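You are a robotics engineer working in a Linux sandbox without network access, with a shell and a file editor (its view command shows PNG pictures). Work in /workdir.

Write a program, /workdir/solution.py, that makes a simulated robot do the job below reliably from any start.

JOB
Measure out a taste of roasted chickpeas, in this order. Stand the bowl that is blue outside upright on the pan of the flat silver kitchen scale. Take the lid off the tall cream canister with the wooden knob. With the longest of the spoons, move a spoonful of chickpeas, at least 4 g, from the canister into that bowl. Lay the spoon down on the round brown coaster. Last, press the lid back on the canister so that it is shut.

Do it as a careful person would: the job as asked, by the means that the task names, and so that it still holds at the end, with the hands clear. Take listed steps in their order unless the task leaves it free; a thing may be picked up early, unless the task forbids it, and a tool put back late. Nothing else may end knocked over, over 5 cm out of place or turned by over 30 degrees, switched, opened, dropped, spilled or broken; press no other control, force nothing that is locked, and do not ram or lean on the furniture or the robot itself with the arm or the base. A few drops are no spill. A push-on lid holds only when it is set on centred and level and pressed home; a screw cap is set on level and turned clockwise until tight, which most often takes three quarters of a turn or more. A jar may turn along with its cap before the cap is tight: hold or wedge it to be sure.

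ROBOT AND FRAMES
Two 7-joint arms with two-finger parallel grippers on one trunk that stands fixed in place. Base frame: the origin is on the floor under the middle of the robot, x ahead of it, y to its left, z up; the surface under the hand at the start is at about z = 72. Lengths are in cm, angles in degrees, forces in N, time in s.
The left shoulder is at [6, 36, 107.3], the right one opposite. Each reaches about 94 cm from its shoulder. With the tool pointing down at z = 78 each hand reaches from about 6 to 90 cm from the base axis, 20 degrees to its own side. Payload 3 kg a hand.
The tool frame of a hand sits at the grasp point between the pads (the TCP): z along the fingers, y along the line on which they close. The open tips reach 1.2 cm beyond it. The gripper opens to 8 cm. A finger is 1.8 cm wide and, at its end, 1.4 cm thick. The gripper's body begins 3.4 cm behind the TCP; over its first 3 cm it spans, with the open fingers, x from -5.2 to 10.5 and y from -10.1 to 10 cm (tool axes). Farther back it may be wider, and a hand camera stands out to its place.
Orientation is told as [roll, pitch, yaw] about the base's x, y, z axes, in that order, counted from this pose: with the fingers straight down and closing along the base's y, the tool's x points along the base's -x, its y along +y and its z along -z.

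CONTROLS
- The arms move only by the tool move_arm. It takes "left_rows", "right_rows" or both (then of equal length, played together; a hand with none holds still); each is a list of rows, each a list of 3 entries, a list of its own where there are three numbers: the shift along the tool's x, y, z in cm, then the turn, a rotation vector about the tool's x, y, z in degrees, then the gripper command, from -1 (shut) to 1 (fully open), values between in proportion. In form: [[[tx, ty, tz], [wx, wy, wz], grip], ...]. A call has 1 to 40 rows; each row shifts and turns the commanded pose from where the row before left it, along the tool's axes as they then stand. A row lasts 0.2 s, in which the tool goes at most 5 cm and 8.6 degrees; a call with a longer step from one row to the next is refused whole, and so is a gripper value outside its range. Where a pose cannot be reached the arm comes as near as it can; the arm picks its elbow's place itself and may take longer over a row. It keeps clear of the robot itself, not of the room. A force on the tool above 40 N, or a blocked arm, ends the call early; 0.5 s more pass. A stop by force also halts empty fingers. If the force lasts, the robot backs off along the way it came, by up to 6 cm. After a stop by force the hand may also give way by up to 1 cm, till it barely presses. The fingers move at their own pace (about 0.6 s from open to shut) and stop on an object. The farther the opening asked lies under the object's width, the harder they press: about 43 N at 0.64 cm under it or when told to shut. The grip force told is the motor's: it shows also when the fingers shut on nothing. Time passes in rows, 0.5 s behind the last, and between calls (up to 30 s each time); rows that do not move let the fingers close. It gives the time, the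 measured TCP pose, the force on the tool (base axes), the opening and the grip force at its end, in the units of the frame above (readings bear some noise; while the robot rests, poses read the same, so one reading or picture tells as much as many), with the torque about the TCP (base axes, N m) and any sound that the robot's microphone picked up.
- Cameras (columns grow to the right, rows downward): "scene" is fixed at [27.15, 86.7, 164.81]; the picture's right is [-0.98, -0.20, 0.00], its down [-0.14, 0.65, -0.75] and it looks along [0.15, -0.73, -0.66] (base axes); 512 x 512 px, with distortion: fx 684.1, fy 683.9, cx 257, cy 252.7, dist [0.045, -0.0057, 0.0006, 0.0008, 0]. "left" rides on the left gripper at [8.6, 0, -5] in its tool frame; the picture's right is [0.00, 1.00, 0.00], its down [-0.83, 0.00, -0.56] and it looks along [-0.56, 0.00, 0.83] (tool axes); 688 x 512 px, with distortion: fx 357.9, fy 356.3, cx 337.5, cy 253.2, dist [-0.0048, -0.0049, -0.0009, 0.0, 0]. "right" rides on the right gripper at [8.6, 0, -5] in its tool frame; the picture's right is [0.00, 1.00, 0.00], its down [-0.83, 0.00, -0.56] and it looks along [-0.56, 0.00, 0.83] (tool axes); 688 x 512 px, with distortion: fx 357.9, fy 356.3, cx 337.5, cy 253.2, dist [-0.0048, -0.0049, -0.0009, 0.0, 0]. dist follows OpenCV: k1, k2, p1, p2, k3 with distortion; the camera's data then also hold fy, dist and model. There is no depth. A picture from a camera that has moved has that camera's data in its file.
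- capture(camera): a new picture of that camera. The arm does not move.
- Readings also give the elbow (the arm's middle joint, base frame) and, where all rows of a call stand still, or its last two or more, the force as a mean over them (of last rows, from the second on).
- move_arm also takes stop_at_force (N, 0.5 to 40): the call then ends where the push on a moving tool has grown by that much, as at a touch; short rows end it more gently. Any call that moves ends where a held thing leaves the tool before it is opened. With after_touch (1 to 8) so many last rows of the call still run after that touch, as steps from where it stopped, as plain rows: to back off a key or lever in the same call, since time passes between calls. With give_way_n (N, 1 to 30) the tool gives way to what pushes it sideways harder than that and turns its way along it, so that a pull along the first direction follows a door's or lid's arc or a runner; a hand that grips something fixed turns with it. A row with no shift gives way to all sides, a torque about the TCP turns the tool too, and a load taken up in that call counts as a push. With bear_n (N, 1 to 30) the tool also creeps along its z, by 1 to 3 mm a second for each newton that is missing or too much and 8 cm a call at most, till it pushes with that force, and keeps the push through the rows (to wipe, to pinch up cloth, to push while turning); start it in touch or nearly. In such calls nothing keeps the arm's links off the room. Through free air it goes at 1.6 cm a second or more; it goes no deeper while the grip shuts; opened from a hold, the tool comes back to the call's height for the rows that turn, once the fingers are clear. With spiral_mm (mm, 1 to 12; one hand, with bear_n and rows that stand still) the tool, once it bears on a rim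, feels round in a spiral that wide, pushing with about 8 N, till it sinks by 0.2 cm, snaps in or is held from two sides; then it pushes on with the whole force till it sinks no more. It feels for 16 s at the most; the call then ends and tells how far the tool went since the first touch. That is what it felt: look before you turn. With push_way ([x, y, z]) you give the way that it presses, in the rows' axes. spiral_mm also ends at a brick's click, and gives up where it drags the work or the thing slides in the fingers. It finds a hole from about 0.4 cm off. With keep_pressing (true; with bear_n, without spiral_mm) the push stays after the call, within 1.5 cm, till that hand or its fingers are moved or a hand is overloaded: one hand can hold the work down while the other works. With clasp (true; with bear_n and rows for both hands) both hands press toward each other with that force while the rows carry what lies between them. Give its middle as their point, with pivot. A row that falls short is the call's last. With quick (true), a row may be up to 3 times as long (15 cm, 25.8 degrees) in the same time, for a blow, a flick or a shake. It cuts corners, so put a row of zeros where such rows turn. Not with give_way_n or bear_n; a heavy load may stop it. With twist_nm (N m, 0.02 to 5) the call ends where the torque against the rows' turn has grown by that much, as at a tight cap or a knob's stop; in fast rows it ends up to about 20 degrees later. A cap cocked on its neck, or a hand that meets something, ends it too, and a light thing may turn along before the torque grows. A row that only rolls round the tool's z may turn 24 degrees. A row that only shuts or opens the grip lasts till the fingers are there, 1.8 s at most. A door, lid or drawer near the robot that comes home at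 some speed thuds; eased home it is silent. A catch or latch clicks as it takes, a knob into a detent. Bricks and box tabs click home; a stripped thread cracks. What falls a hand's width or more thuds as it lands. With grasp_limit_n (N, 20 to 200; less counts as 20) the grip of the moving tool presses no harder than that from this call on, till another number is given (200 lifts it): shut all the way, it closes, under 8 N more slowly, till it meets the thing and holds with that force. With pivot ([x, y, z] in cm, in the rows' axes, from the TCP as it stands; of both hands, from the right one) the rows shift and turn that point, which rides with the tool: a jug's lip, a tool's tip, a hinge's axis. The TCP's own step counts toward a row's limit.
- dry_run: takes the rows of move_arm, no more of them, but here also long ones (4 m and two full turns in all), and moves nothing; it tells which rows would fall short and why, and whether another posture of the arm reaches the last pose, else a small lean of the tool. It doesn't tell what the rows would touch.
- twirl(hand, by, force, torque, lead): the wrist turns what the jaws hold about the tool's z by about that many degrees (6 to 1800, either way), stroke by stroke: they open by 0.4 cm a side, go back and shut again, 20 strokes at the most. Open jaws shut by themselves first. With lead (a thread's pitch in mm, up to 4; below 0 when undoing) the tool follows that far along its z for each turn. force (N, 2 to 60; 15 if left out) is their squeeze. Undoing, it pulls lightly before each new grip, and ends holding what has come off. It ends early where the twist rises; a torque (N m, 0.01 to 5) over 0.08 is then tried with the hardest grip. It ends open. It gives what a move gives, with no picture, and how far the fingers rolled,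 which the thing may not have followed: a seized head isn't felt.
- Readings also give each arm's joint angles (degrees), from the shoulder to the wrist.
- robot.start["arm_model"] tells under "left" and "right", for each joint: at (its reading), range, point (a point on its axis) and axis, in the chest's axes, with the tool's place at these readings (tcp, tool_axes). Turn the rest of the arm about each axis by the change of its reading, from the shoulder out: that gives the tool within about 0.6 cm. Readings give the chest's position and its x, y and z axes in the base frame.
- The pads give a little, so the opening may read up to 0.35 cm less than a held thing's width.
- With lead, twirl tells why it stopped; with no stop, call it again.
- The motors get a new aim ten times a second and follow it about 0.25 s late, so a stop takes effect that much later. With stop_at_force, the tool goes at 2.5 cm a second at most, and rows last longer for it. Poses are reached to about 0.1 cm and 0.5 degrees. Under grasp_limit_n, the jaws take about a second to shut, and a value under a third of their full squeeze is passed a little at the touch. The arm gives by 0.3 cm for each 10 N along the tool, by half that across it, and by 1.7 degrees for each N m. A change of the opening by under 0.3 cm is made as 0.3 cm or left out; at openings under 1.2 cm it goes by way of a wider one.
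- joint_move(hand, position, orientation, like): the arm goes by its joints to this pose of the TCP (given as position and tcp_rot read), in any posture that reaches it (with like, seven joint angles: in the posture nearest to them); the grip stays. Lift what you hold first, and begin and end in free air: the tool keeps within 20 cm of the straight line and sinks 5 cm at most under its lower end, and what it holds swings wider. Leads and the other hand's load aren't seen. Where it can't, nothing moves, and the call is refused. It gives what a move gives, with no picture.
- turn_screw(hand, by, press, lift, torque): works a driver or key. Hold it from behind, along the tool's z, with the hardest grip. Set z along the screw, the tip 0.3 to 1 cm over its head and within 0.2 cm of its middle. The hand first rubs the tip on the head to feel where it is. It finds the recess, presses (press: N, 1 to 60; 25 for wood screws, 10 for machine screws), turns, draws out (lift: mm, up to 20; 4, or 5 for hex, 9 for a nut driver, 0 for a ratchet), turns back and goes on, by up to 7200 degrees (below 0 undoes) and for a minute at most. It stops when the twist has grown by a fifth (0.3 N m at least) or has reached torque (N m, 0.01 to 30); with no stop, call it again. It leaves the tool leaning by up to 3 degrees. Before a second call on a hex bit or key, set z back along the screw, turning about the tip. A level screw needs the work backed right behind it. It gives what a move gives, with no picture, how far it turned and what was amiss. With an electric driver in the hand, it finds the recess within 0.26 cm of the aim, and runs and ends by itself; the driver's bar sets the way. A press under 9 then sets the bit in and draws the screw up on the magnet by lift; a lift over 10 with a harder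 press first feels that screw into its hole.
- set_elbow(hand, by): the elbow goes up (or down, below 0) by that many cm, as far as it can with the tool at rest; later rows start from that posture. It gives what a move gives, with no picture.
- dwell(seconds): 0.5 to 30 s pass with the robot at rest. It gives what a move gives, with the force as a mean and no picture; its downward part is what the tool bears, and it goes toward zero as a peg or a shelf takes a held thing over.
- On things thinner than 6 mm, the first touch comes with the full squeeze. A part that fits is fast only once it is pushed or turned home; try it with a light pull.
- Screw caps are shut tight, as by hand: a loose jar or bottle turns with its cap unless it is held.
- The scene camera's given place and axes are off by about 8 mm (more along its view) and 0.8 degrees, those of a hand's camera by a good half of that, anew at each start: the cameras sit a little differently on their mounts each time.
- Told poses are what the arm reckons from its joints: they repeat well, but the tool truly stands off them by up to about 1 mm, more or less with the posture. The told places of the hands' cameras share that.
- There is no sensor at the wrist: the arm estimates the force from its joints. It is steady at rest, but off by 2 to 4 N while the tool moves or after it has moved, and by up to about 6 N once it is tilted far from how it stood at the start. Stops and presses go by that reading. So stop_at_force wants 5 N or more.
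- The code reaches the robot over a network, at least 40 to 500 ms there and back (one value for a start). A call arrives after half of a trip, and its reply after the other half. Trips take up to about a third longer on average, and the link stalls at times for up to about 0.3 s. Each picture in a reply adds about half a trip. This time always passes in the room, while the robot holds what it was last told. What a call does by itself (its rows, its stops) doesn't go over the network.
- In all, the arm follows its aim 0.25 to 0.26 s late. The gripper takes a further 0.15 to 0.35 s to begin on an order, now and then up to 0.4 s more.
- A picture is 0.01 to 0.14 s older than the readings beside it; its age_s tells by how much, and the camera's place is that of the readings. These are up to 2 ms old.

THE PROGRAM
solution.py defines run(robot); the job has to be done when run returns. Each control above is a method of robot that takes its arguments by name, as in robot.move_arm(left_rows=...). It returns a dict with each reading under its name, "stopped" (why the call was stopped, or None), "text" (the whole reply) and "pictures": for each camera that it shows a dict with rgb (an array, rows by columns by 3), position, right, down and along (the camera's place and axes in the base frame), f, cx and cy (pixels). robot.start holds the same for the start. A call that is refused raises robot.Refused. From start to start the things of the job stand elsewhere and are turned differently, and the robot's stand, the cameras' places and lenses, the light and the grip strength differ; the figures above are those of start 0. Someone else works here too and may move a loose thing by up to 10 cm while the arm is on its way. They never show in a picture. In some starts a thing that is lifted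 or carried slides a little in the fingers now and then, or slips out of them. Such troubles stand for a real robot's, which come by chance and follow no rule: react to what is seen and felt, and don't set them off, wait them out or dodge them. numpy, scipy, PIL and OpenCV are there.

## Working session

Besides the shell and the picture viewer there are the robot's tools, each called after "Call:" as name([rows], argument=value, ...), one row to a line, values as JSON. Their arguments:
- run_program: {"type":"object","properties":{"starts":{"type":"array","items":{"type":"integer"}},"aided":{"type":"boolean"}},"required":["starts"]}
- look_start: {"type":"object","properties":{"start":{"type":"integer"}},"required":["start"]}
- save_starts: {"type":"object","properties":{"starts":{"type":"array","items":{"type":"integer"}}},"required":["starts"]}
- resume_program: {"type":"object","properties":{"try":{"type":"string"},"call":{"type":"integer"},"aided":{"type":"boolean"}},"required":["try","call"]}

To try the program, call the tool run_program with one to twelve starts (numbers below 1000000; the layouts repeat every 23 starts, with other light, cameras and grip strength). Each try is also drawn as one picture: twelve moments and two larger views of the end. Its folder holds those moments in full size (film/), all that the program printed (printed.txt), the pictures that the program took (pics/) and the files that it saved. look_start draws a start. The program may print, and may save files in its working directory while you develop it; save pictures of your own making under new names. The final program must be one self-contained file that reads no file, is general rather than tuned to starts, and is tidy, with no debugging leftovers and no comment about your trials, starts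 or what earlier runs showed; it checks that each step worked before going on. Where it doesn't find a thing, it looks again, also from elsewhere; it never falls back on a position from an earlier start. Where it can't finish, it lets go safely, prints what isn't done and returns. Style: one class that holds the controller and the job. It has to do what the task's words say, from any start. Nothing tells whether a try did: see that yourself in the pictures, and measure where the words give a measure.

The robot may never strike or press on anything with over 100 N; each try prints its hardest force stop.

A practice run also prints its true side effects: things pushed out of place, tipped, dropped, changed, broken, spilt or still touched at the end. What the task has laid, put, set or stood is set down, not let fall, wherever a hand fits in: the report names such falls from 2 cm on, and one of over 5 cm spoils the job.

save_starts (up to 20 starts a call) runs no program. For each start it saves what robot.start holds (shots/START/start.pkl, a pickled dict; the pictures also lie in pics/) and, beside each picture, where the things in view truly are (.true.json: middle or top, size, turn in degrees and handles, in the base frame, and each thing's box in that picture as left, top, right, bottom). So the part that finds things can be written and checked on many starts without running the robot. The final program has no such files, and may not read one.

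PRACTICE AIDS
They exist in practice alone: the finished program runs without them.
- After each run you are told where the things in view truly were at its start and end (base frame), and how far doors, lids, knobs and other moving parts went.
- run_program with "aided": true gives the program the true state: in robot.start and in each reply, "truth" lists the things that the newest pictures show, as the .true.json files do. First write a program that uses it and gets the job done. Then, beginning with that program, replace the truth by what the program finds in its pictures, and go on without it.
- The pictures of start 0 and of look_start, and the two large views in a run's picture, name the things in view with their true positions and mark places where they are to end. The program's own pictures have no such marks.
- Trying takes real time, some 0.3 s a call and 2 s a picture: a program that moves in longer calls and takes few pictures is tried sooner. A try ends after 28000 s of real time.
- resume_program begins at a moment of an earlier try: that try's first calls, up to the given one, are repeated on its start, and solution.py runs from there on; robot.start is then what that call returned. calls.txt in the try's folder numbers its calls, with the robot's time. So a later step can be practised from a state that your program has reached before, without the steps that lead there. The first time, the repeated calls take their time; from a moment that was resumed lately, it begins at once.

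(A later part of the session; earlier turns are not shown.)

View /workdir/dev/m0.png

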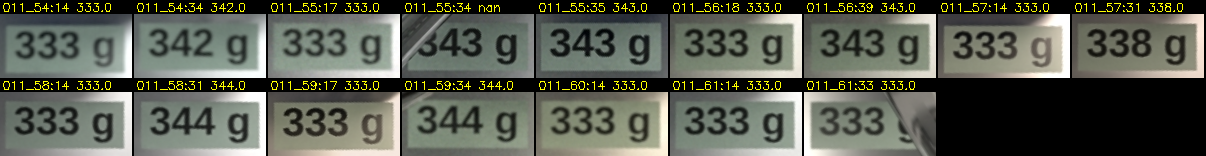

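Call:
run_program(starts=[57,60,61,62,63,64,65,66], aided=true)

```text
start 57: the program ran to its end; ended at 254 s after 148 calls; force stops 0; side effects: none; picture: runs/012_start57/film.png
truly, at the start (base frame, cm): rinsing bowl middle [38.4, 25.9, 75.4], turned -87.0 degrees; kitchen scale pan top [45.8, -16.0, 73.8], turned -90.0 degrees; chickpea canister middle [67.7, 10.1, 78.7], turned -160.0 degrees; spoon middle [36.9, 11.2, 72.9], turned -10.0 degrees; coaster middle [84.8, 9.6, 72.3], turned -64.0 degrees; mug middle [66.4, 43.2, 84.4], turned -114.0 degrees; lid middle [67.7, 10.1, 86.3], turned -160.0 degrees; mug middle [73.3, 42.5, 84.4], turned -128.0 degrees; paper napkin middle [67.5, 54.9, 81.2], its own corners [[60.7, 61.6, 83.7], [60.4, 48.0, 83.4], [75.4, 48.1, 80.8], [75.4, 61.7, 80.8]], 100% lying open; paper napkin middle [67.5, 54.9, 81.0], its own corners [[60.7, 61.7, 83.5], [60.4, 48.1, 83.2], [75.4, 48.2, 80.7], [75.4, 61.8, 80.7]], 98% lying open; paper napkin middle [67.5, 54.9, 80.9], its own corners [[60.6, 61.6, 83.3], [60.4, 48.1, 83.1], [75.4, 48.1, 80.6], [75.4, 61.7, 80.6]], 100% lying open; paper napkin middle [67.5, 54.9, 80.8], its own corners [[60.6, 61.7, 83.2], [60.4, 48.1, 82.9], [75.4, 48.2, 80.5], [75.4, 61.8, 80.5]], 97% lying open; saucer middle [62.5, -25.5, 72.9], turned -90.0 degrees; teaspoon middle [73.0, -26.0, 72.7], turned 93.0 degrees; teaspoon middle [77.0, -26.0, 72.7], turned 86.0 degrees; kitchen scale middle [44.0, -16.0, 72.9], turned -90.0 degrees
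truly, at the end (base frame, cm): rinsing bowl middle [45.5, -16.2, 77.2], turned -59.0 degrees; kitchen scale pan top [45.8, -16.0, 73.8], turned -90.0 degrees; chickpea canister middle [68.0, 10.3, 78.7], turned -161.0 degrees; spoon middle [84.0, 12.8, 73.2], turned -76.0 degrees; coaster middle [84.8, 9.6, 72.3], turned -64.0 degrees
truly, parts that move: kitchen scale tare button slides from 0 (shut) to 2 (open) mm: -0 at the start, -0 to -0 on the way, -0 at the end
Done, with 5 g of chickpeas in the bowl.
[333.0, 'fill 4.9', 338.0]

start 60: the program ran to its end; ended at 273 s after 171 calls; force stops 1, the hardest at 40 N; side effects: spilled 16 ml or g; something was spilt; picture: runs/012_start60/film.png
truly, at the start (base frame, cm): rinsing bowl middle [38.1, 16.4, 75.4], turned -168.0 degrees; kitchen scale pan top [40.8, -21.0, 73.8], turned -90.0 degrees; chickpea canister middle [58.0, -12.5, 78.7], turned 171.0 degrees; spoon middle [35.0, -3.9, 72.9], turned 165.0 degrees; coaster middle [78.3, 6.1, 72.3], turned 158.0 degrees; lid middle [58.0, -12.5, 86.3], turned 171.0 degrees; mug middle [61.4, 38.2, 84.4], turned -114.0 degrees; mug middle [68.3, 37.5, 84.4], turned -128.0 degrees; saucer middle [57.5, -30.5, 72.9], turned -90.0 degrees; teaspoon middle [68.0, -31.0, 72.7], turned 93.0 degrees; tea cup middle [77.2, 38.1, 83.6], turned -97.0 degrees; teaspoon middle [72.0, -31.0, 72.7], turned 86.0 degrees; milk jug middle [78.0, -40.0, 77.0], turned 60.0 degrees; tea cup middle [84.7, 37.4, 83.6], turned -92.0 degrees; sugar bowl lid middle [85.0, -27.5, 79.6], turned -90.0 degrees; saucer middle [57.5, -47.0, 72.9], turned -90.0 degrees
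truly, at the end (base frame, cm): rinsing bowl middle [40.6, -18.6, 77.2], turned 148.0 degrees; kitchen scale pan top [40.8, -21.0, 73.8], turned -90.0 degrees; chickpea canister middle [57.9, -12.5, 78.7], turned 171.0 degrees; spoon middle [30.7, 6.6, 72.9], turned 90.0 degrees; coaster middle [78.3, 6.1, 72.3], turned 158.0 degrees; mug middle [61.4, 38.2, 84.4], turned -114.0 degrees
truly, parts that move: kitchen scale tare button slides from 0 (shut) to 2 (open) mm: -0 at the start, -0 to -0 on the way, -0 at the end
Trouble: the bowl slipped out of the fingers.
Trouble: the bowl slipped out of the fingers.
Trouble: the left hand stopped short: out of reach.
Trouble: the left hand stopped short: out of reach.
Trouble: the left hand stopped short: out of reach.
Trouble: the left hand stopped short: out of reach.
Trouble: the left hand stopped short: out of reach.
Trouble: the left hand stopped short: out of reach.
Trouble: the left hand stopped short: out of reach.
Trouble: the left hand stopped short: out of reach.
Trouble: the left hand stopped short: out of reach.
Trouble: the left hand stopped short: out of reach.
Trouble: the left hand stopped short: out of reach.
Not done: spoon the chickpeas into the bowl, lay the spoon on the coaster, leave the bowl on the scale, press the lid on.
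['bowl moved 2@38', 'bowl moved 2@63', 333.0, 'fill 5.0']

start 61: the program ran to its end; ended at 242 s after 132 calls; force stops 0; side effects: none; picture: runs/012_start61/film.png
truly, at the start (base frame, cm): rinsing bowl middle [43.3, 18.5, 75.4], turned -148.0 degrees; kitchen scale pan top [50.8, -21.0, 73.8], turned -90.0 degrees; chickpea canister middle [69.6, -7.9, 78.7], turned -62.0 degrees; spoon middle [40.2, 0.8, 72.9], turned -5.0 degrees; coaster middle [65.9, 14.6, 72.3], turned -7.0 degrees; lid middle [69.6, -7.9, 86.3], turned -62.0 degrees; kitchen scale middle [49.0, -21.0, 72.9], turned -90.0 degrees; kitchen scale tare button middle [40.4, -26.5, 73.9], slid to -0.0 (shut 0.0, open 0.2); mug middle [71.4, 38.2, 84.4], turned -114.0 degrees; saucer middle [67.5, -30.5, 72.9], turned -90.0 degrees; mug middle [78.3, 37.5, 84.4], turned -128.0 degrees; teaspoon middle [78.0, -31.0, 72.7], turned 93.0 degrees; saucer middle [67.5, -47.0, 72.9], turned -90.0 degrees; tea cup middle [87.2, 38.1, 83.6], turned -97.0 degrees; paper napkin middle [72.5, 49.9, 81.2], its own corners [[65.7, 56.6, 83.7], [65.4, 43.0, 83.4], [80.4, 43.1, 80.8], [80.4, 56.7, 80.8]], 100% lying open; paper napkin middle [72.5, 49.9, 81.0], its own corners [[65.7, 56.7, 83.5], [65.4, 43.1, 83.2], [80.4, 43.2, 80.7], [80.4, 56.8, 80.7]], 98% lying open
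truly, at the end (base frame, cm): rinsing bowl middle [50.8, -20.9, 77.2], turned 135.0 degrees; kitchen scale pan top [50.8, -21.0, 73.8], turned -90.0 degrees; chickpea canister middle [69.7, -8.0, 78.7], turned -62.0 degrees; spoon middle [62.6, 15.6, 73.2], turned -14.0 degrees; coaster middle [65.9, 14.6, 72.3], turned -7.0 degrees
truly, parts that move: kitchen scale tare button slides from 0 (shut) to 2 (open) mm: -0 at the start, -0 to -0 on the way, -0 at the end
Done, with 8 g of chickpeas in the bowl.
[333.0, 'fill 5.0', nan, 341.0]

start 62: the program ran to its end; ended at 291 s after 164 calls; force stops 0; side effects: none; picture: runs/012_start62/film.png
truly, at the start (base frame, cm): rinsing bowl middle [37.3, 21.0, 75.4], turned -106.0 degrees; kitchen scale pan top [45.8, -21.0, 73.8], turned -90.0 degrees; chickpea canister middle [59.5, -3.4, 78.7], turned -153.0 degrees; spoon middle [43.1, 1.3, 72.9], turned 54.0 degrees; coaster middle [85.0, 1.8, 72.3], turned 62.0 degrees; mug middle [66.4, 38.2, 84.4], turned -114.0 degrees; lid middle [59.5, -3.4, 86.3], turned -153.0 degrees; mug middle [73.3, 37.5, 84.4], turned -128.0 degrees; tea cup middle [82.2, 38.1, 83.6], turned -97.0 degrees; paper napkin middle [67.5, 49.9, 81.2], its own corners [[60.7, 56.6, 83.7], [60.4, 43.0, 83.4], [75.4, 43.1, 80.8], [75.4, 56.7, 80.8]], 100% lying open; paper napkin middle [67.5, 49.9, 81.0], its own corners [[60.7, 56.7, 83.5], [60.4, 43.1, 83.2], [75.4, 43.2, 80.7], [75.4, 56.8, 80.7]], 98% lying open; paper napkin middle [67.5, 49.9, 80.9], its own corners [[60.6, 56.6, 83.3], [60.4, 43.1, 83.1], [75.4, 43.1, 80.6], [75.4, 56.7, 80.6]], 100% lying open; paper napkin middle [67.5, 49.9, 80.8], its own corners [[60.6, 56.7, 83.2], [60.4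, 43.1, 82.9], [75.4, 43.2, 80.5], [75.4, 56.8, 80.5]], 97% lying open; kitchen scale middle [44.0, -21.0, 72.9], turned -90.0 degrees; serving tray middle [80.0, 45.0, 82.0], turned -90.0 degrees; saucer middle [62.5, -30.5, 72.9], turned -90.0 degrees
truly, at the end (base frame, cm): rinsing bowl middle [45.7, -22.4, 77.2], turned 155.0 degrees; kitchen scale pan top [45.8, -21.0, 73.8], turned -90.0 degrees; chickpea canister middle [59.6, -3.4, 78.7], turned -153.0 degrees; spoon middle [81.9, 1.7, 73.2], turned 0.0 degrees; coaster middle [85.0, 1.8, 72.3], turned 62.0 degrees
truly, parts that move: kitchen scale tare button slides from 0 (shut) to 2 (open) mm: -0 at the start, -0 to -0 on the way, -0 at the end
Trouble: the bowl slipped out of the fingers.
Done, with 11 g of chickpeas in the bowl.
[333.0, 'fill 4.7', 344.0]

start 63: the program ran to its end; ended at 222 s after 127 calls; force stops 1, the hardest at 40 N; side effects: none; picture: runs/012_start63/film.png
truly, at the start (base frame, cm): rinsing bowl middle [46.8, 12.9, 75.4], turned -48.0 degrees; kitchen scale pan top [50.8, -26.0, 73.8], turned -90.0 degrees; chickpea canister middle [73.8, -5.7, 78.7], turned 97.0 degrees; spoon middle [48.4, -3.8, 72.9], turned -167.0 degrees; coaster middle [70.6, 8.0, 72.3], turned 103.0 degrees; mug middle [71.4, 33.2, 84.4], turned -114.0 degrees; mug middle [78.3, 32.5, 84.4], turned -128.0 degrees; lid middle [73.8, -5.7, 86.3], turned 97.0 degrees; paper napkin middle [72.5, 44.9, 81.2], its own corners [[65.7, 51.6, 83.7], [65.4, 38.0, 83.4], [80.4, 38.1, 80.8], [80.4, 51.7, 80.8]], 100% lying open; paper napkin middle [72.5, 44.9, 81.0], its own corners [[65.7, 51.7, 83.5], [65.4, 38.1, 83.2], [80.4, 38.2, 80.7], [80.4, 51.8, 80.7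]], 98% lying open; paper napkin middle [72.5, 44.9, 80.9], its own corners [[65.6, 51.6, 83.3], [65.4, 38.1, 83.1], [80.4, 38.1, 80.6], [80.4, 51.7, 80.6]], 100% lying open; kitchen scale middle [49.0, -26.0, 72.9], turned -90.0 degrees; kitchen scale tare button middle [40.4, -31.5, 73.9], slid to -0.0 (shut 0.0, open 0.2); saucer middle [67.5, -35.5, 72.9], turned -90.0 degrees; tea cup middle [87.2, 33.1, 83.6], turned -97.0 degrees; serving tray middle [85.0, 40.0, 82.0], turned -90.0 degrees
truly, at the end (base frame, cm): rinsing bowl middle [51.0, -26.3, 77.2], turned 10.0 degrees; kitchen scale pan top [50.8, -26.0, 73.8], turned -90.0 degrees; chickpea canister middle [73.8, -5.7, 78.7], turned 98.0 degrees; spoon middle [67.5, 8.9, 73.2], turned -15.0 degrees; coaster middle [70.6, 8.0, 72.3], turned 103.0 degrees
truly, parts that move: kitchen scale tare button slides from 0 (shut) to 2 (open) mm: -0 at the start, -0 to -0 on the way, -0 at the end
Done, with 7 g of chickpeas in the bowl.
[333.0, 'fill 4.2', 340.0]

start 64: the program ran to its end; ended at 224 s after 125 calls; force stops 0; side effects: none; picture: runs/012_start64/film.png
truly, at the start (base frame, cm): rinsing bowl middle [39.2, 11.1, 75.4], turned -63.0 degrees; kitchen scale pan top [50.8, -26.0, 73.8], turned -90.0 degrees; chickpea canister middle [62.8, -1.3, 78.7], turned -179.0 degrees; spoon middle [42.4, -5.8, 72.9], turned -158.0 degrees; coaster middle [77.9, -6.4, 72.3], turned 165.0 degrees; lid middle [62.8, -1.3, 86.3], turned -179.0 degrees; mug middle [71.4, 33.2, 84.4], turned -114.0 degrees; kitchen scale middle [49.0, -26.0, 72.9], turned -90.0 degrees; kitchen scale tare button middle [40.4, -31.5, 73.9], slid to -0.0 (shut 0.0, open 0.2); mug middle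 [78.3, 32.5, 84.4], turned -128.0 degrees; paper napkin middle [72.5, 44.9, 81.2], its own corners [[65.7, 51.6, 83.7], [65.4, 38.0, 83.4], [80.4, 38.1, 80.8], [80.4, 51.7, 80.8]], 100% lying open; paper napkin middle [72.5, 44.9, 81.0], its own corners [[65.7, 51.7, 83.5], [65.4, 38.1, 83.2], [80.4, 38.2, 80.7], [80.4, 51.8, 80.7]], 98% lying open; paper napkin middle [72.5, 44.9, 80.9], its own corners [[65.6, 51.6, 83.3], [65.4, 38.1, 83.1], [80.4, 38.1, 80.6], [80.4, 51.7, 80.6]], 100% lying open; saucer middle [67.5, -35.5, 72.9], turned -90.0 degrees; tea cup middle [87.2, 33.1, 83.6], turned -97.0 degrees
truly, at the end (base frame, cm): rinsing bowl middle [50.8, -26.1, 77.2], turned -77.0 degrees; kitchen scale pan top [50.8, -26.0, 73.8], turned -90.0 degrees; chickpea canister middle [62.7, -1.3, 78.7], turned -179.0 degrees; spoon middle [77.9, -9.4, 73.2], turned 90.0 degrees; coaster middle [77.9, -6.4, 72.3], turned 165.0 degrees
truly, parts that move: kitchen scale tare button slides from 0 (shut) to 2 (open) mm: -0 at the start, -0 to -0 on the way, -0 at the end
Done, with 14 g of chickpeas in the bowl.
[333.0, 'fill 4.4', 347.0]

start 65: the program ran to its end; ended at 217 s after 129 calls; force stops 0; side effects: none; picture: runs/012_start65/film.png
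truly, at the start (base frame, cm): rinsing bowl middle [49.1, 17.9, 75.4], turned -178.0 degrees; kitchen scale pan top [50.8, -21.0, 73.8], turned -90.0 degrees; chickpea canister middle [73.4, 13.4, 78.7], turned 176.0 degrees; spoon middle [50.6, -1.8, 72.9], turned 28.0 degrees; coaster middle [78.6, -0.4, 72.3], turned -3.0 degrees; mug middle [71.4, 38.2, 84.4], turned -114.0 degrees; lid middle [73.4, 13.4, 86.3], turned 176.0 degrees; mug middle [78.3, 37.5, 84.4], turned -128.0 degrees; paper napkin middle [72.5, 49.9, 81.2], its own corners [[65.7, 56.6, 83.7], [65.4, 43.0, 83.4], [80.4, 43.1, 80.8], [80.4, 56.7, 80.8]], 100% lying open; paper napkin middle [72.5, 49.9, 81.0], its own corners [[65.7, 56.7, 83.5], [65.4, 43.1, 83.2], [80.4, 43.2, 80.7], [80.4, 56.8, 80.7]], 98% lying open; paper napkin middle [72.5, 49.9, 80.9], its own corners [[65.6, 56.6, 83.3], [65.4, 43.1, 83.1], [80.4, 43.1, 80.6], [80.4, 56.7, 80.6]], 100% lying open; kitchen scale middle [49.0, -21.0, 72.9], turned -90.0 degrees; tea cup middle [87.2, 38.1, 83.6], turned -97.0 degrees; kitchen scale tare button middle [40.4, -26.5, 73.9], slid to -0.0 (shut 0.0, open 0.2); serving tray middle [85.0, 45.0, 82.0], turned -90.0 degrees; saucer middle [67.5, -30.5, 72.9], turned -90.0 degrees
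truly, at the end (base frame, cm): rinsing bowl middle [50.7, -22.6, 77.2], turned 154.0 degrees; kitchen scale pan top [50.8, -21.0, 73.8], turned -90.0 degrees; chickpea canister middle [73.7, 13.4, 78.7], turned 175.0 degrees; spoon middle [76.2, -1.9, 73.2], turned 29.0 degrees; coaster middle [78.6, -0.4, 72.3], turned -3.0 degrees
truly, parts that move: kitchen scale tare button slides from 0 (shut) to 2 (open) mm: -0 at the start, -0 to -0 on the way, -0 at the end
Done, with 7 g of chickpeas in the bowl.
[333.0, 'fill 4.3', 340.0]

start 66: the program ran to its end; ended at 501 s after 342 calls; force stops 0; side effects: none; picture: runs/012_start66/film.png
truly, at the start (base frame, cm): rinsing bowl middle [41.5, 16.1, 75.4], turned -58.0 degrees; kitchen scale pan top [50.8, -26.0, 73.8], turned -90.0 degrees; chickpea canister middle [63.0, -10.2, 78.7], turned 171.0 degrees; spoon middle [43.4, -1.0, 72.9], turned -10.0 degrees; coaster middle [79.3, -7.7, 72.3], turned 48.0 degrees; mug middle [71.4, 33.2, 84.4], turned -114.0 degrees; lid middle [63.0, -10.2, 86.3], turned 171.0 degrees; mug middle [78.3, 32.5, 84.4], turned -128.0 degrees; kitchen scale tare button middle [40.4, -31.5, 73.9], slid to -0.0 (shut 0.0, open 0.2); kitchen scale middle [49.0, -26.0, 72.9], turned -90.0 degrees; paper napkin middle [72.5, 44.9, 81.2], its own corners [[65.7, 51.6, 83.7], [65.4, 38.1, 83.4], [80.4, 38.1, 80.8], [80.4, 51.7, 80.8]], 100% lying open; paper napkin middle [72.5, 45.0, 81.0], its own corners [[65.7, 51.7, 83.5], [65.4, 38.1, 83.2], [80.4, 38.2, 80.7], [80.4, 51.8, 80.7]], 98% lying open; paper napkin middle [72.5, 44.9, 80.9], its own corners [[65.6, 51.6, 83.3], [65.4, 38.1, 83.1], [80.4, 38.1, 80.6], [80.4, 51.7, 80.6]], 100% lying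 open; tea cup middle [87.2, 33.1, 83.6], turned -97.0 degrees; saucer middle [67.5, -35.5, 72.9], turned -90.0 degrees; serving tray middle [85.0, 40.0, 82.0], turned -90.0 degrees
truly, at the end (base frame, cm): rinsing bowl middle [50.8, -25.7, 77.2], turned -115.0 degrees; kitchen scale pan top [50.8, -26.0, 73.8], turned -90.0 degrees; chickpea canister middle [63.1, -10.2, 78.7], turned 172.0 degrees; spoon middle [43.4, -1.0, 72.9], turned -10.0 degrees; coaster middle [79.3, -7.7, 72.3], turned 48.0 degrees
truly, parts that move: kitchen scale tare button slides from 0 (shut) to 2 (open) mm: -0 at the start, -0 to -0 on the way, -0 at the end
Trouble: the spoon could not be grasped.
Trouble: the spoon could not be grasped.
Trouble: the spoon could not be grasped.
Trouble: the spoon could not be grasped.
Trouble: the spoon could not be grasped.
Trouble: the spoon could not be grasped.
Not done: spoon the chickpeas into the bowl, lay the spoon on the coaster, leave the bowl on the scale, press the lid on.
[333.0, 'fill 4.9']
```

```bash
cd /workdir && wc -l src/*.py dev/debug.py && cat src/a_head.py src/b_motion.py
```

```text
  229 src/a_head.py
  145 src/b_motion.py
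  150 src/c_plan.py
  265 src/d_vision.py
  413 src/e_job.py
   67 dev/debug.py
 1269 total
"""Spoon a taste of chickpeas from a lidded canister into a bowl on a kitchen scale.

Things are found with the hand cameras by matching their outlines. Grasps, places
and headings are chosen for reach and clearance. Poses are 4 x 4 matrices in the
base frame; lengths are in cm and angles in degrees.
"""
import collections
import itertools
import re

import cv2
import numpy as np
from scipy import ndimage, optimize
from scipy.spatial.transform import Rotation


def shift(x=0.0, y=0.0, z=0.0):
    pose = np.eye(4)
    pose[:3, 3] = x, y, z
    return pose


def turn(x=0.0, y=0.0, z=0.0):
    """Rotation by a rotation vector."""
    pose = np.eye(4)
    pose[:3, :3] = cv2.Rodrigues(np.radians([x, y, z], dtype=float))[0]
    return pose


def nudge(delta):
    return shift(*delta[:3]) @ turn(*delta[3:])


def inv(pose):
    return np.linalg.inv(pose)


def place(pose, points):
    """Points of a frame as seen from outside it; with many poses, one set for each."""
    moved = np.asarray(points) @ np.swapaxes(pose[..., :3, :3], -1, -2)
    return moved + (pose[:3, 3] if pose.ndim == 2 else pose[..., None, :3, 3])


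def rotvec(pose):
    return Rotation.from_matrix(pose[:3, :3]).as_rotvec(degrees=True)


def heading(pose):
    return np.degrees(np.arctan2(pose[1, 0] - pose[0, 1], pose[0, 0] + pose[1, 1]))


def attitude(tool):
    """A tool pose as its lean about x and y, and its yaw."""
    yaw = heading(tool @ DOWN)
    return np.append(rotvec(turn(z=-yaw) @ tool @ DOWN)[:2], yaw)


def tilt(pose):
    return np.degrees(np.arccos(np.clip(pose[2, 2], -1, 1)))


def wrap(angle):
    return (angle + 180.0) % 360.0 - 180.0


def apart(a, b):
    """Level distance between two poses."""
    return float(np.linalg.norm(a[:2, 3] - b[:2, 3]))


def alike(a, b, distance, angle=180.0):
    step = inv(a) @ b
    return np.linalg.norm(step[:3, 3]) < distance and np.linalg.norm(rotvec(step)) <= angle


def levelled(pose, foot):
    """A pose stood upright at a height."""
    return shift(*pose[:2, 3], foot) @ turn(z=heading(pose))


def swing(x, y):
    """A turn about the pinched point, in the tool's frame."""
    return PINCH @ turn(x, y) @ inv(PINCH)


def dot(a, b):
    return (a * b).sum(-1, keepdims=True)


def unit(vector):
    return vector / np.sqrt(dot(vector, vector) + 1e-9)


def merit(room):
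    """The worth of a margin: it rises steeply at first and levels off at a few cm."""
    return 1 - np.exp(-np.maximum(room, -10) / 1.5)


def lathe(*profile, count=96):
    """Points of a round body from its (radius, height) profile."""
    a = np.linspace(0, 2 * np.pi, count, endpoint=False)
    return np.vstack([np.c_[r * np.cos(a), r * np.sin(a), np.full(count, z)] for r, z in profile])


def block(xs, ys, zs, step=99.0):
    """Grid of points that fills a box, corners included."""
    axes = [np.linspace(lo, hi, int(np.ceil((hi - lo) / step)) + 1) for lo, hi in (xs, ys, zs)]
    return np.array(list(itertools.product(*axes)))


def scale_plate():
    corner = lathe((2.0, 1.6), (2.0, 1.8), count=32)
    return np.vstack([corner + (x, y, 0) for x in (-9.0, 9.0) for y in (-6.5, 6.5)])


def spoon_bowl():
    shell = lathe((1.0, 1.4), (0.93, 0.95), (0.75, 0.5), (0.45, 0.15), count=48)
    x = shell[:, 0]
    return np.c_[6.43 + 3.02 * x, 1.93 * shell[:, 1] * (1 - 0.12 * x), shell[:, 2]]


def spoon_handle(first, last):
    return np.array([(x, side * half, z + up) for x, half, z in HANDLE[first:last + 1]
                     for side in (-1, 1) for up in (-0.08, 0.08)])


def handle_grip(from_end, lean, facing=180):
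    """A tool pose in the spoon's frame, with the finger tips just above the table."""
    height = 0.1 + 1.2 * np.cos(np.radians(lean)) + 0.9 * abs(np.sin(np.radians(lean)))
    return shift(from_end - 9.45, 0, height) @ turn(y=-lean) @ turn(z=facing) @ DOWN


def tip_path(rim, *stations):
    """Spoon poses over a vessel, from its tip's (way past the middle, depth under the rim, pitch)."""
    return np.array([shift(x, 0, rim - depth) @ turn(y=pitch) @ inv(SPOON_TIP) for x, depth, pitch in stations])


def scoop_path(depth):
    """Down into the canister, across it and up along its far wall, with the handle clear of the near rim."""
    depth = min(depth, 7.8)
    dig = [(1, depth - 0.7), (2.6, depth), (4.1, depth - 0.1), *((4.3, share * depth) for share in (0.75, 0.45, 0.1))]
    dig = [(x, down, np.degrees(np.arctan(down / (x + 5.1))) + 7) for x, down in dig]
    return tip_path(CANISTER_HEIGHT, (0.5, -2, 53), (0.2, depth - 2.6, 55), *dig, (4.1, -1, 0), (2.5, -4, -8))


# The robot.
Posture = collections.namedtuple("Posture", "wrist roll bend twist")
HANDS = ("left", "right")
SIDE = {"left": 1, "right": -1}
SHOULDER = {hand: np.array([6.0, 36.0 * SIDE[hand], 107.3]) for hand in HANDS}
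UPPER_ARM, FOREARM, WRIST_BACK, WRIST_ASIDE = 32.65, 39.3, 20.7, 8.8
WRIST_MIDDLE, WRIST_SWING = {"left": -45.0, "right": 45.0}, 164.0
DOWN, CAMERA, OPEN = turn(y=180), shift(8.6, 0, -5), 8.0
FINGER = np.vstack([block((-1.2, 1.2), (-0.3, 1.8), (-1, 1.6)), block((-1.5, 1.5), (0.3, 3.3), (-4.5, -2))])
HAND = np.vstack([block((-0.9, 0.9), (-2.7, 2.7), (1.2, 1.2)), block((-1.2, 1.2), (-4.3, 4.3), (-2, -2)),
                  block((-2.8, 2.8), (-10.2, 10.2), (-10.4, -3.4), 3.5), block((-5.2, -5.2), (-3, 3), (-7, -3.4)),
                  block((7, 10.5), (-1.7, 1.7), (-7, -3.4)), lathe((5, -14), (5, -20), (5, -26), count=8)])
# Stances of the left hand, mirrored for the right one: x, y, z, yaw and pitch.
SURVEY = ((48, 16, 112, 0, 18), (65, 16, 108, 0, 13), (58, 24, 110, -90, 8))
PARKED = (32, 52, 115, 0, 0)

# The table and the things. A thing's frame lies in the middle of its foot.
TABLE, AREA, CELL = 72.0, (15.0, 110.0, -60.0, 60.0), 1.25
CANISTER_HEIGHT, LID_SEAT, BOWL_HEIGHT = 13.5, 12.1, 6.8
PAN, DISPLAY, BUTTON = shift(1.8, 0, 1.8), shift(-8.6, 0, 1.8), shift(-8.6, -5.5, 1.8)
SPOON_TIP, SPOON_REST = shift(9.45, 0, 1.4), shift(-2.7, 0, 0.35) @ turn(y=-2)
# The spoon's handle from its end on: place along the spoon, half width, height.
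HANDLE = np.array([(-9.45, 0.15, 0.25), (-9.3, 0.38, 0.23), (-8.9, 0.55, 0.17), (-7.2, 0.57, 0.15),
                   (-5.6, 0.52, 0.42), (-1.6, 0.37, 1.07), (0.4, 0.28, 1.45), (2.1, 0.26, 1.68),
                   (3.5, 0.36, 1.48)])
# Weights on log red, green and blue: what is stronger inside an outline than outside.
BRIGHT, WHITE, DARK = (1 / 3, 1 / 3, 1 / 3), (1, 0, 0), (-1, 0, 0)
ORANGE, BLUE, MIRROR = (1, 0, -1), (-1, 0, 1), (0.33, 0.34, 0.33)
# Convex parts of each thing: points, contrast, the height at which a coarse search
# looks for it (or None), and whether the thing's other parts can hide it.
SHAPES = {
    "bowl": [(lathe((7.38, 6.8)), WHITE, 6.8, False),
             (lathe((7.62, 6.7), (7.38, 5.6), (6.85, 4.2), (6.0, 2.8), (4.75, 1.5), (3.3, 0.5), (3.2, 0)),
              BLUE, 6.7, False)],
    "scale": [(scale_plate(), BRIGHT, 1.8, False), (place(BUTTON, lathe((0.92, 0.2))), DARK, 2.0, False)],
    "coaster": [(lathe((4.97, 0.1), (4.97, 0.6)), ORANGE, 0.5, False)],
    "canister": [(lathe((5.3, 0), (5.3, 13.5)), BRIGHT, None, False), (lathe((5.1, 13.5)), ORANGE, 13.5, False)],
    "lid": [(lathe((5.57, 0), (5.57, 1.3), (5.4, 1.7), (4.8, 2.0), (3.0, 2.4)), BRIGHT, 1.3, False),
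            (lathe((0.8, 3.45), (1.03, 3.7), (1.03, 4.0), (0.8, 4.27), (0.4, 4.4)), ORANGE, 3.85, False)],
    "spoon": [(spoon_bowl(), MIRROR, 1.4, True), (spoon_handle(0, 4), MIRROR, 0.25, True),
              (spoon_handle(3, 6), MIRROR, 0.9, True), (spoon_handle(5, 8), MIRROR, None, True)],
}
BODY = {name: np.vstack([part[0] for part in parts]) for name, parts in SHAPES.items()}
# Each thing as an obstacle: a box's half length and half width, a rounding around it, its height.
SOLID = {"bowl": (0, 0, 7.6, 6.8), "scale": (9, 6.5, 2, 2.0), "coaster": (0, 0, 5, 0.6),
         "canister": (0, 0, 5.3, 13.5), "lid": (0, 0, 5.6, 4.4), "spoon": (7.8, 0, 1.7, 1.8)}
# How far a pose's six coordinates may be off: on a level base, on top of that when askew, and in the fingers.
FREEDOM = {name: np.array([2, 2, 0, 0, 0, 10 * (name in ("scale", "spoon"))]) for name in SHAPES}
UPWARD, ROLLED, ASKEW = np.array([(0, 0, 0.4, 0, 0, 0), (0, 0, 0.4, 8, 0, 0), (0, 0, 0.5, 8, 8, 0)])
SLIDE = {"bowl": (0.3, 0.2, 0.5, 6, 6, 0), "lid": (0.4, 0.3, 0.3, 3, 4, 0), "spoon": (0.1, 0.15, 0.05, 0, 1.5, 1.5)}
# Turns about the tool's x and y, through the pinched point, by which a held thing may have swung.
PINCH = shift(-0.6, 0, 0.7)
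SWINGS = {"bowl": [(0, 0), (-5, 0), (5, 0)], "lid": [(0, 0)], "spoon": [(0, angle) for angle in range(8, -33, -4)]}

# Handling. Grips are tool poses in a thing's frame.
HEADINGS = np.array([turn(z=yaw) for yaw in range(0, 360, 15)])
RIM_GRIPS = np.array([shift(7.05, 0, 5.8) @ turn(y=12) @ turn(z=side) @ DOWN for side in (90, -90)])
KNOB_GRIP = shift(z=3.95) @ DOWN
SCOOP_GRIPS = np.array([handle_grip(*grip) for grip in ((5, 20), (5.5, 25), (5.2, 14), (6.2, 22), (4.3, 15), (5.5, 33))])
CARRY_GRIPS = np.array([handle_grip(*grip) for grip in itertools.product((5, 7.5, 10), (15, 0), (180, 0))])
GAP = {"bowl": 3.5, "lid": 4.6, "spoon": 2.6}
GRIP_WIDTH = {"bowl": (0.55, 1.6), "lid": (0.7, 2.4), "spoon": (0.2, 1.4)}
HOVER, GUARD_N, LEAST_ROOM, MOST_LEAN, DIG = 13.0, 7.0, 0.4, 35.0, 2.3
POUR = tip_path(BOWL_HEIGHT, (2, -3, -8), (2, -0.5, 6), (2, 2, 20), (1.6, 3, 33), (1.1, 3.9, 46), (0.7, 4.6, 58),
                (0, 4.3, 69), (-0.7, 4, 80))
# The scale shows whole grams, so a gain of 5 proves at least 4 g.
WANTED_GRAMS, MOST_SPOONFULS = 5, 4
# The display's digits at 8 cells to the cm, and as pictures of twice that size.
FONT = """
..++++... ...+++... ..++++... ..++++... .....++.. .+++++++. ...+++... ++++++++. ..++++... ..++++...
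.+#####.. .++##+... .+#####+. .+#####+. ....+##+. .#######. .+#####.. +#######. .+#####.. .+####+..
.##+.+#+. .+###+... +##+.+#+. +##+++##. ...+###+. .##+..... .##+++#+. .+++++#+. +##..+#+. +##++##+.
+##..+#+. .+++#+... .++..+##. .++..+##. ...####+. .##...... .##...... .....+#.. +#+..+#+. +#+..+#+.
+#+...##. ...+#+... .....+#+. .....+#+. ..+#++#+. .##++++.. +#+.++... ....+#+.. .##..+#+. +#+...##.
+#+...##. ...+#+... ....+##.. ...+##+.. .+#+.+#+. .######+. +######.. ....##... ..####+.. +##..+##.
+#+...##. ...+#+... ...+##+.. ...+###+. .#+..+#+. .++..+##. +##+.+#+. ...+#+... .+#++##+. .+##+###.
+#+...##. ...+#+... ..+##.... .....+##. +#+++##+. ......##+ +#+...##. ...##.... +#+...##. ..++++##.
.#+..+#+. ...+#+... .+#+..... .++...##+ +#######+ ......##+ +#+...##. ..+#+.... +#+...##. ......#+.
.##+.+#+. ...+#+... +##+..... +##+.+##. .....##+. .##+.+##. .##+.+#+. ..+#+.... +#+..+##. .++..+#+.
.+####+.. .++####+. +#######. .+#####+. .....+#.. .+#####+. .+#####.. ..##+.... .###+##+. .+####+..
...+++... .+++++++. .+++++++. ..++++... ......+.. ..++++... ...+++... ..++..... ..++++... ..++++...
"""
DIGITS = [cv2.resize(np.float32([[".+#".index(c) for c in row] for row in FONT.split()[digit::10]]), None, fx=2, fy=2)
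          for digit in range(10)]


class TasteJob:
    """The controller of both arms and the job that it does."""

    def __init__(self, robot):
        self.robot = robot
        self.reading = robot.start
        self.opening = dict.fromkeys(HANDS, OPEN)
        self.mount_error = dict.fromkeys(HANDS, np.eye(4))
        self.things = {}
        self.clutter = None
        self.table_box = None
        self.hand = "left"
        self.held = self.lost = self.last_sound = None
        self.in_hand = self.hold_bias = np.eye(4)
        self.good_grip = self.laden = False
        self.fill = 5.0
        self.spoonfuls = 0
        self.empty_grams, self.grams = np.nan, 0.0

    # ------------------------------------------------------------------ moving

    def tool(self, hand=None):
        hand = hand or self.hand
        pose = shift(*self.reading[hand + "_position"])
        pose[:3, :3] = Rotation.from_euler("xyz", self.reading[hand + "_tcp_rot"], degrees=True).as_matrix()
        return pose @ DOWN

    @staticmethod
    def stance(hand, x, y, z, yaw, pitch):
        return shift(x, SIDE[hand] * y, z) @ turn(z=SIDE[hand] * yaw) @ turn(y=pitch) @ DOWN

    def send(self, paths, **options):
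        """One call that leads hands through poses, one a row."""
        rows = {}
        for hand, path in paths.items():
            steps = [inv(a) @ b for a, b in zip([self.tool(hand), *path], path)]
            rows[hand + "_rows"] = [[step[:3, 3].tolist(), rotvec(step).tolist(), self.opening[hand] / 4 - 1]
                                    for step in steps]
        self.reading = self.robot.move_arm(**rows, **options)
        for sound in re.findall("snap|pop", str(self.reading.get("heard"))):
            self.last_sound = sound
        if self.held:
            self.things[self.held] = self.tool() @ self.in_hand
            if self.reading[self.hand + "_gripper_width"] < GRIP_WIDTH[self.held][0]:
                self.lost, self.held, self.laden = self.held, None, False
                raise RuntimeError(f"the {self.lost} slipped out of the fingers")

    def play(self, paths, **options):
        """Follow paths of any length; False if a hand stopped short.

        The bowl is carried in short calls, since it can sink onto the table without leaving the fingers.
        """
        length, most = max(map(len, paths.values())), 2 if self.held == "bowl" and not options else 40
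        for first in range(0, length, most):
            piece = {hand: (path + path[-1:] * length)[first:min(first + most, length)] for hand, path in paths.items()}
            self.send(piece, **options)
            if self.reading["stopped"] or not all(alike(self.tool(h), piece[h][-1], 0.8, 3.0) for h in piece):
                return False
        return True

    def winding(self, hand, pose):
        """The tool's yaw, counted so that the wrist never turns through its stop."""
        x, y, _ = pose[:3, 3] - SHOULDER[hand]
        about = np.degrees(np.arctan2(y, x)) + self.posture(hand, pose).twist
        return about + wrap(heading(pose @ DOWN) - about)

    def route(self, hand, goals, step=3.0, spin=7.5, pivot=(0, 0, 0), far=False):
        """Poses through the goals, on which the point `pivot` of the tool's frame goes straight.

        The tool takes the shortest turn, but on a `far` way the one that the wrist's stop allows.
        """
        poses = [self.tool(hand)]
        for goal in goals:
            a, b = (np.append(place(pose, pivot), attitude(pose)) for pose in (poses[-1], goal))
            b[5] = a[5] + (self.winding(hand, goal) - self.winding(hand, poses[-1]) if far else wrap(b[5] - a[5]))
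            count = int(max(np.linalg.norm((b - a)[:3]) / step, np.linalg.norm((b - a)[3:]) / spin)) + 1
            for mix in np.linspace(a, b, count + 1)[1:]:
                poses.append(shift(*mix[:3]) @ turn(z=mix[5]) @ turn(*mix[3:5]) @ DOWN @ inv(shift(*pivot)))
        return poses[1:]

    def move(self, goals, step=3.0, spin=7.5, pivot=(0, 0, 0), **options):
        return self.play({self.hand: self.route(self.hand, goals, step, spin, pivot)}, **options)

    def go(self, goals, *pace, **options):
        arrived = self.move(goals, *pace, **options)
        if not arrived and not self.reading["stopped"] and alike(self.tool(), goals[-1], 3.0, 5.0):
            arrived = self.move(goals[-1:], *pace, **options)
        if not arrived:
            raise RuntimeError(f"the {self.hand} hand stopped short: {self.reading['stopped'] or 'out of reach'}")

    def rise(self, height, step=3.0):
        self.go([shift(z=height) @ self.tool()], step)

    def stay(self, rows=1, **options):
        self.send({self.hand: [self.tool()] * rows}, **options)

    def set_jaws(self, opening):
        self.opening[self.hand] = opening
        self.stay(3)

    def travel(self, goal, step=3.2, spin=7.5, pivot=(0, 0, 0), ignore=()):
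        """Go to a pose over or round what is in the way; a load is kept as low as may be."""
        far = not alike(self.tool(), goal, 10.0, 30.0)
        line = np.array([self.tool(), *self.route(self.hand, [goal], step, spin, pivot, far)])
        across = unit(np.cross(goal[:3, 3] - line[0, :3, 3], (0, 0, 1)))
        bow = np.sin(np.linspace(0, np.pi, len(line)))[:, None] * across
        wanted = {None: 3.0, "spoon": 2.5}.get(self.held, 1.3)
        lowest, toll = line[:, 2, 3].min(), 3.0 if self.held else 0.5
        detours = itertools.product((0, 1, 2, 3, 4.5, 6, 8, 10, 13, 16, 20, 25, 30), (0, 5, -5, 10, -10, 16, -16))
        best, least = None, np.inf
        for lift, aside in sorted(detours, key=lambda detour: toll * detour[0] + abs(detour[1])):
            path = line.copy()
            path[:, :3, 3] += aside * bow
            path[:, 2, 3] = np.maximum(path[:, 2, 3], lowest + lift)
            want = np.maximum(wanted - self.hand_room(self.hand, path, ignore, self.load()), 0)
            want += np.maximum(1.0 - self.arm_room(self.hand, path), 0)
            cost = toll * lift + abs(aside) + 100 * (want.max() + want.mean())
            if cost < least:
                best, least = path, cost
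            if not want.any():
                break
        stops = [pose for pose in (best[0], *best[1:-1], best[-1], goal) if not alike(pose, line[0], 0.05, 0.1)]
        self.go(stops or [goal], 1.25 * step, 1.1 * spin, pivot)

    def unwind(self):
        """Bring an arm that has run into its joints' stops back to the posture in which it began."""
        self.move([shift(z=max(TABLE + 30 - self.tool()[2, 3], 1)) @ self.tool()], 1.5)
        if self.tool()[2, 3] > TABLE + 20:
            position, orientation, like = (self.robot.start[self.hand + key]
                                           for key in ("_position", "_tcp_rot", "_joint angles"))
            self.reading = self.robot.joint_move(hand=self.hand, position=position, orientation=orientation, like=like)
            self.stay()

    def use(self, hand):
        """Make a hand the working one, with the other one out of its way."""
        self.hand = HANDS[1 - HANDS.index(hand)]
        self.park()
        self.hand = hand

    def park(self):
        goal = self.stance(self.hand, *PARKED)
        if not alike(self.tool(), goal, 2.0):
            self.travel(goal)
```

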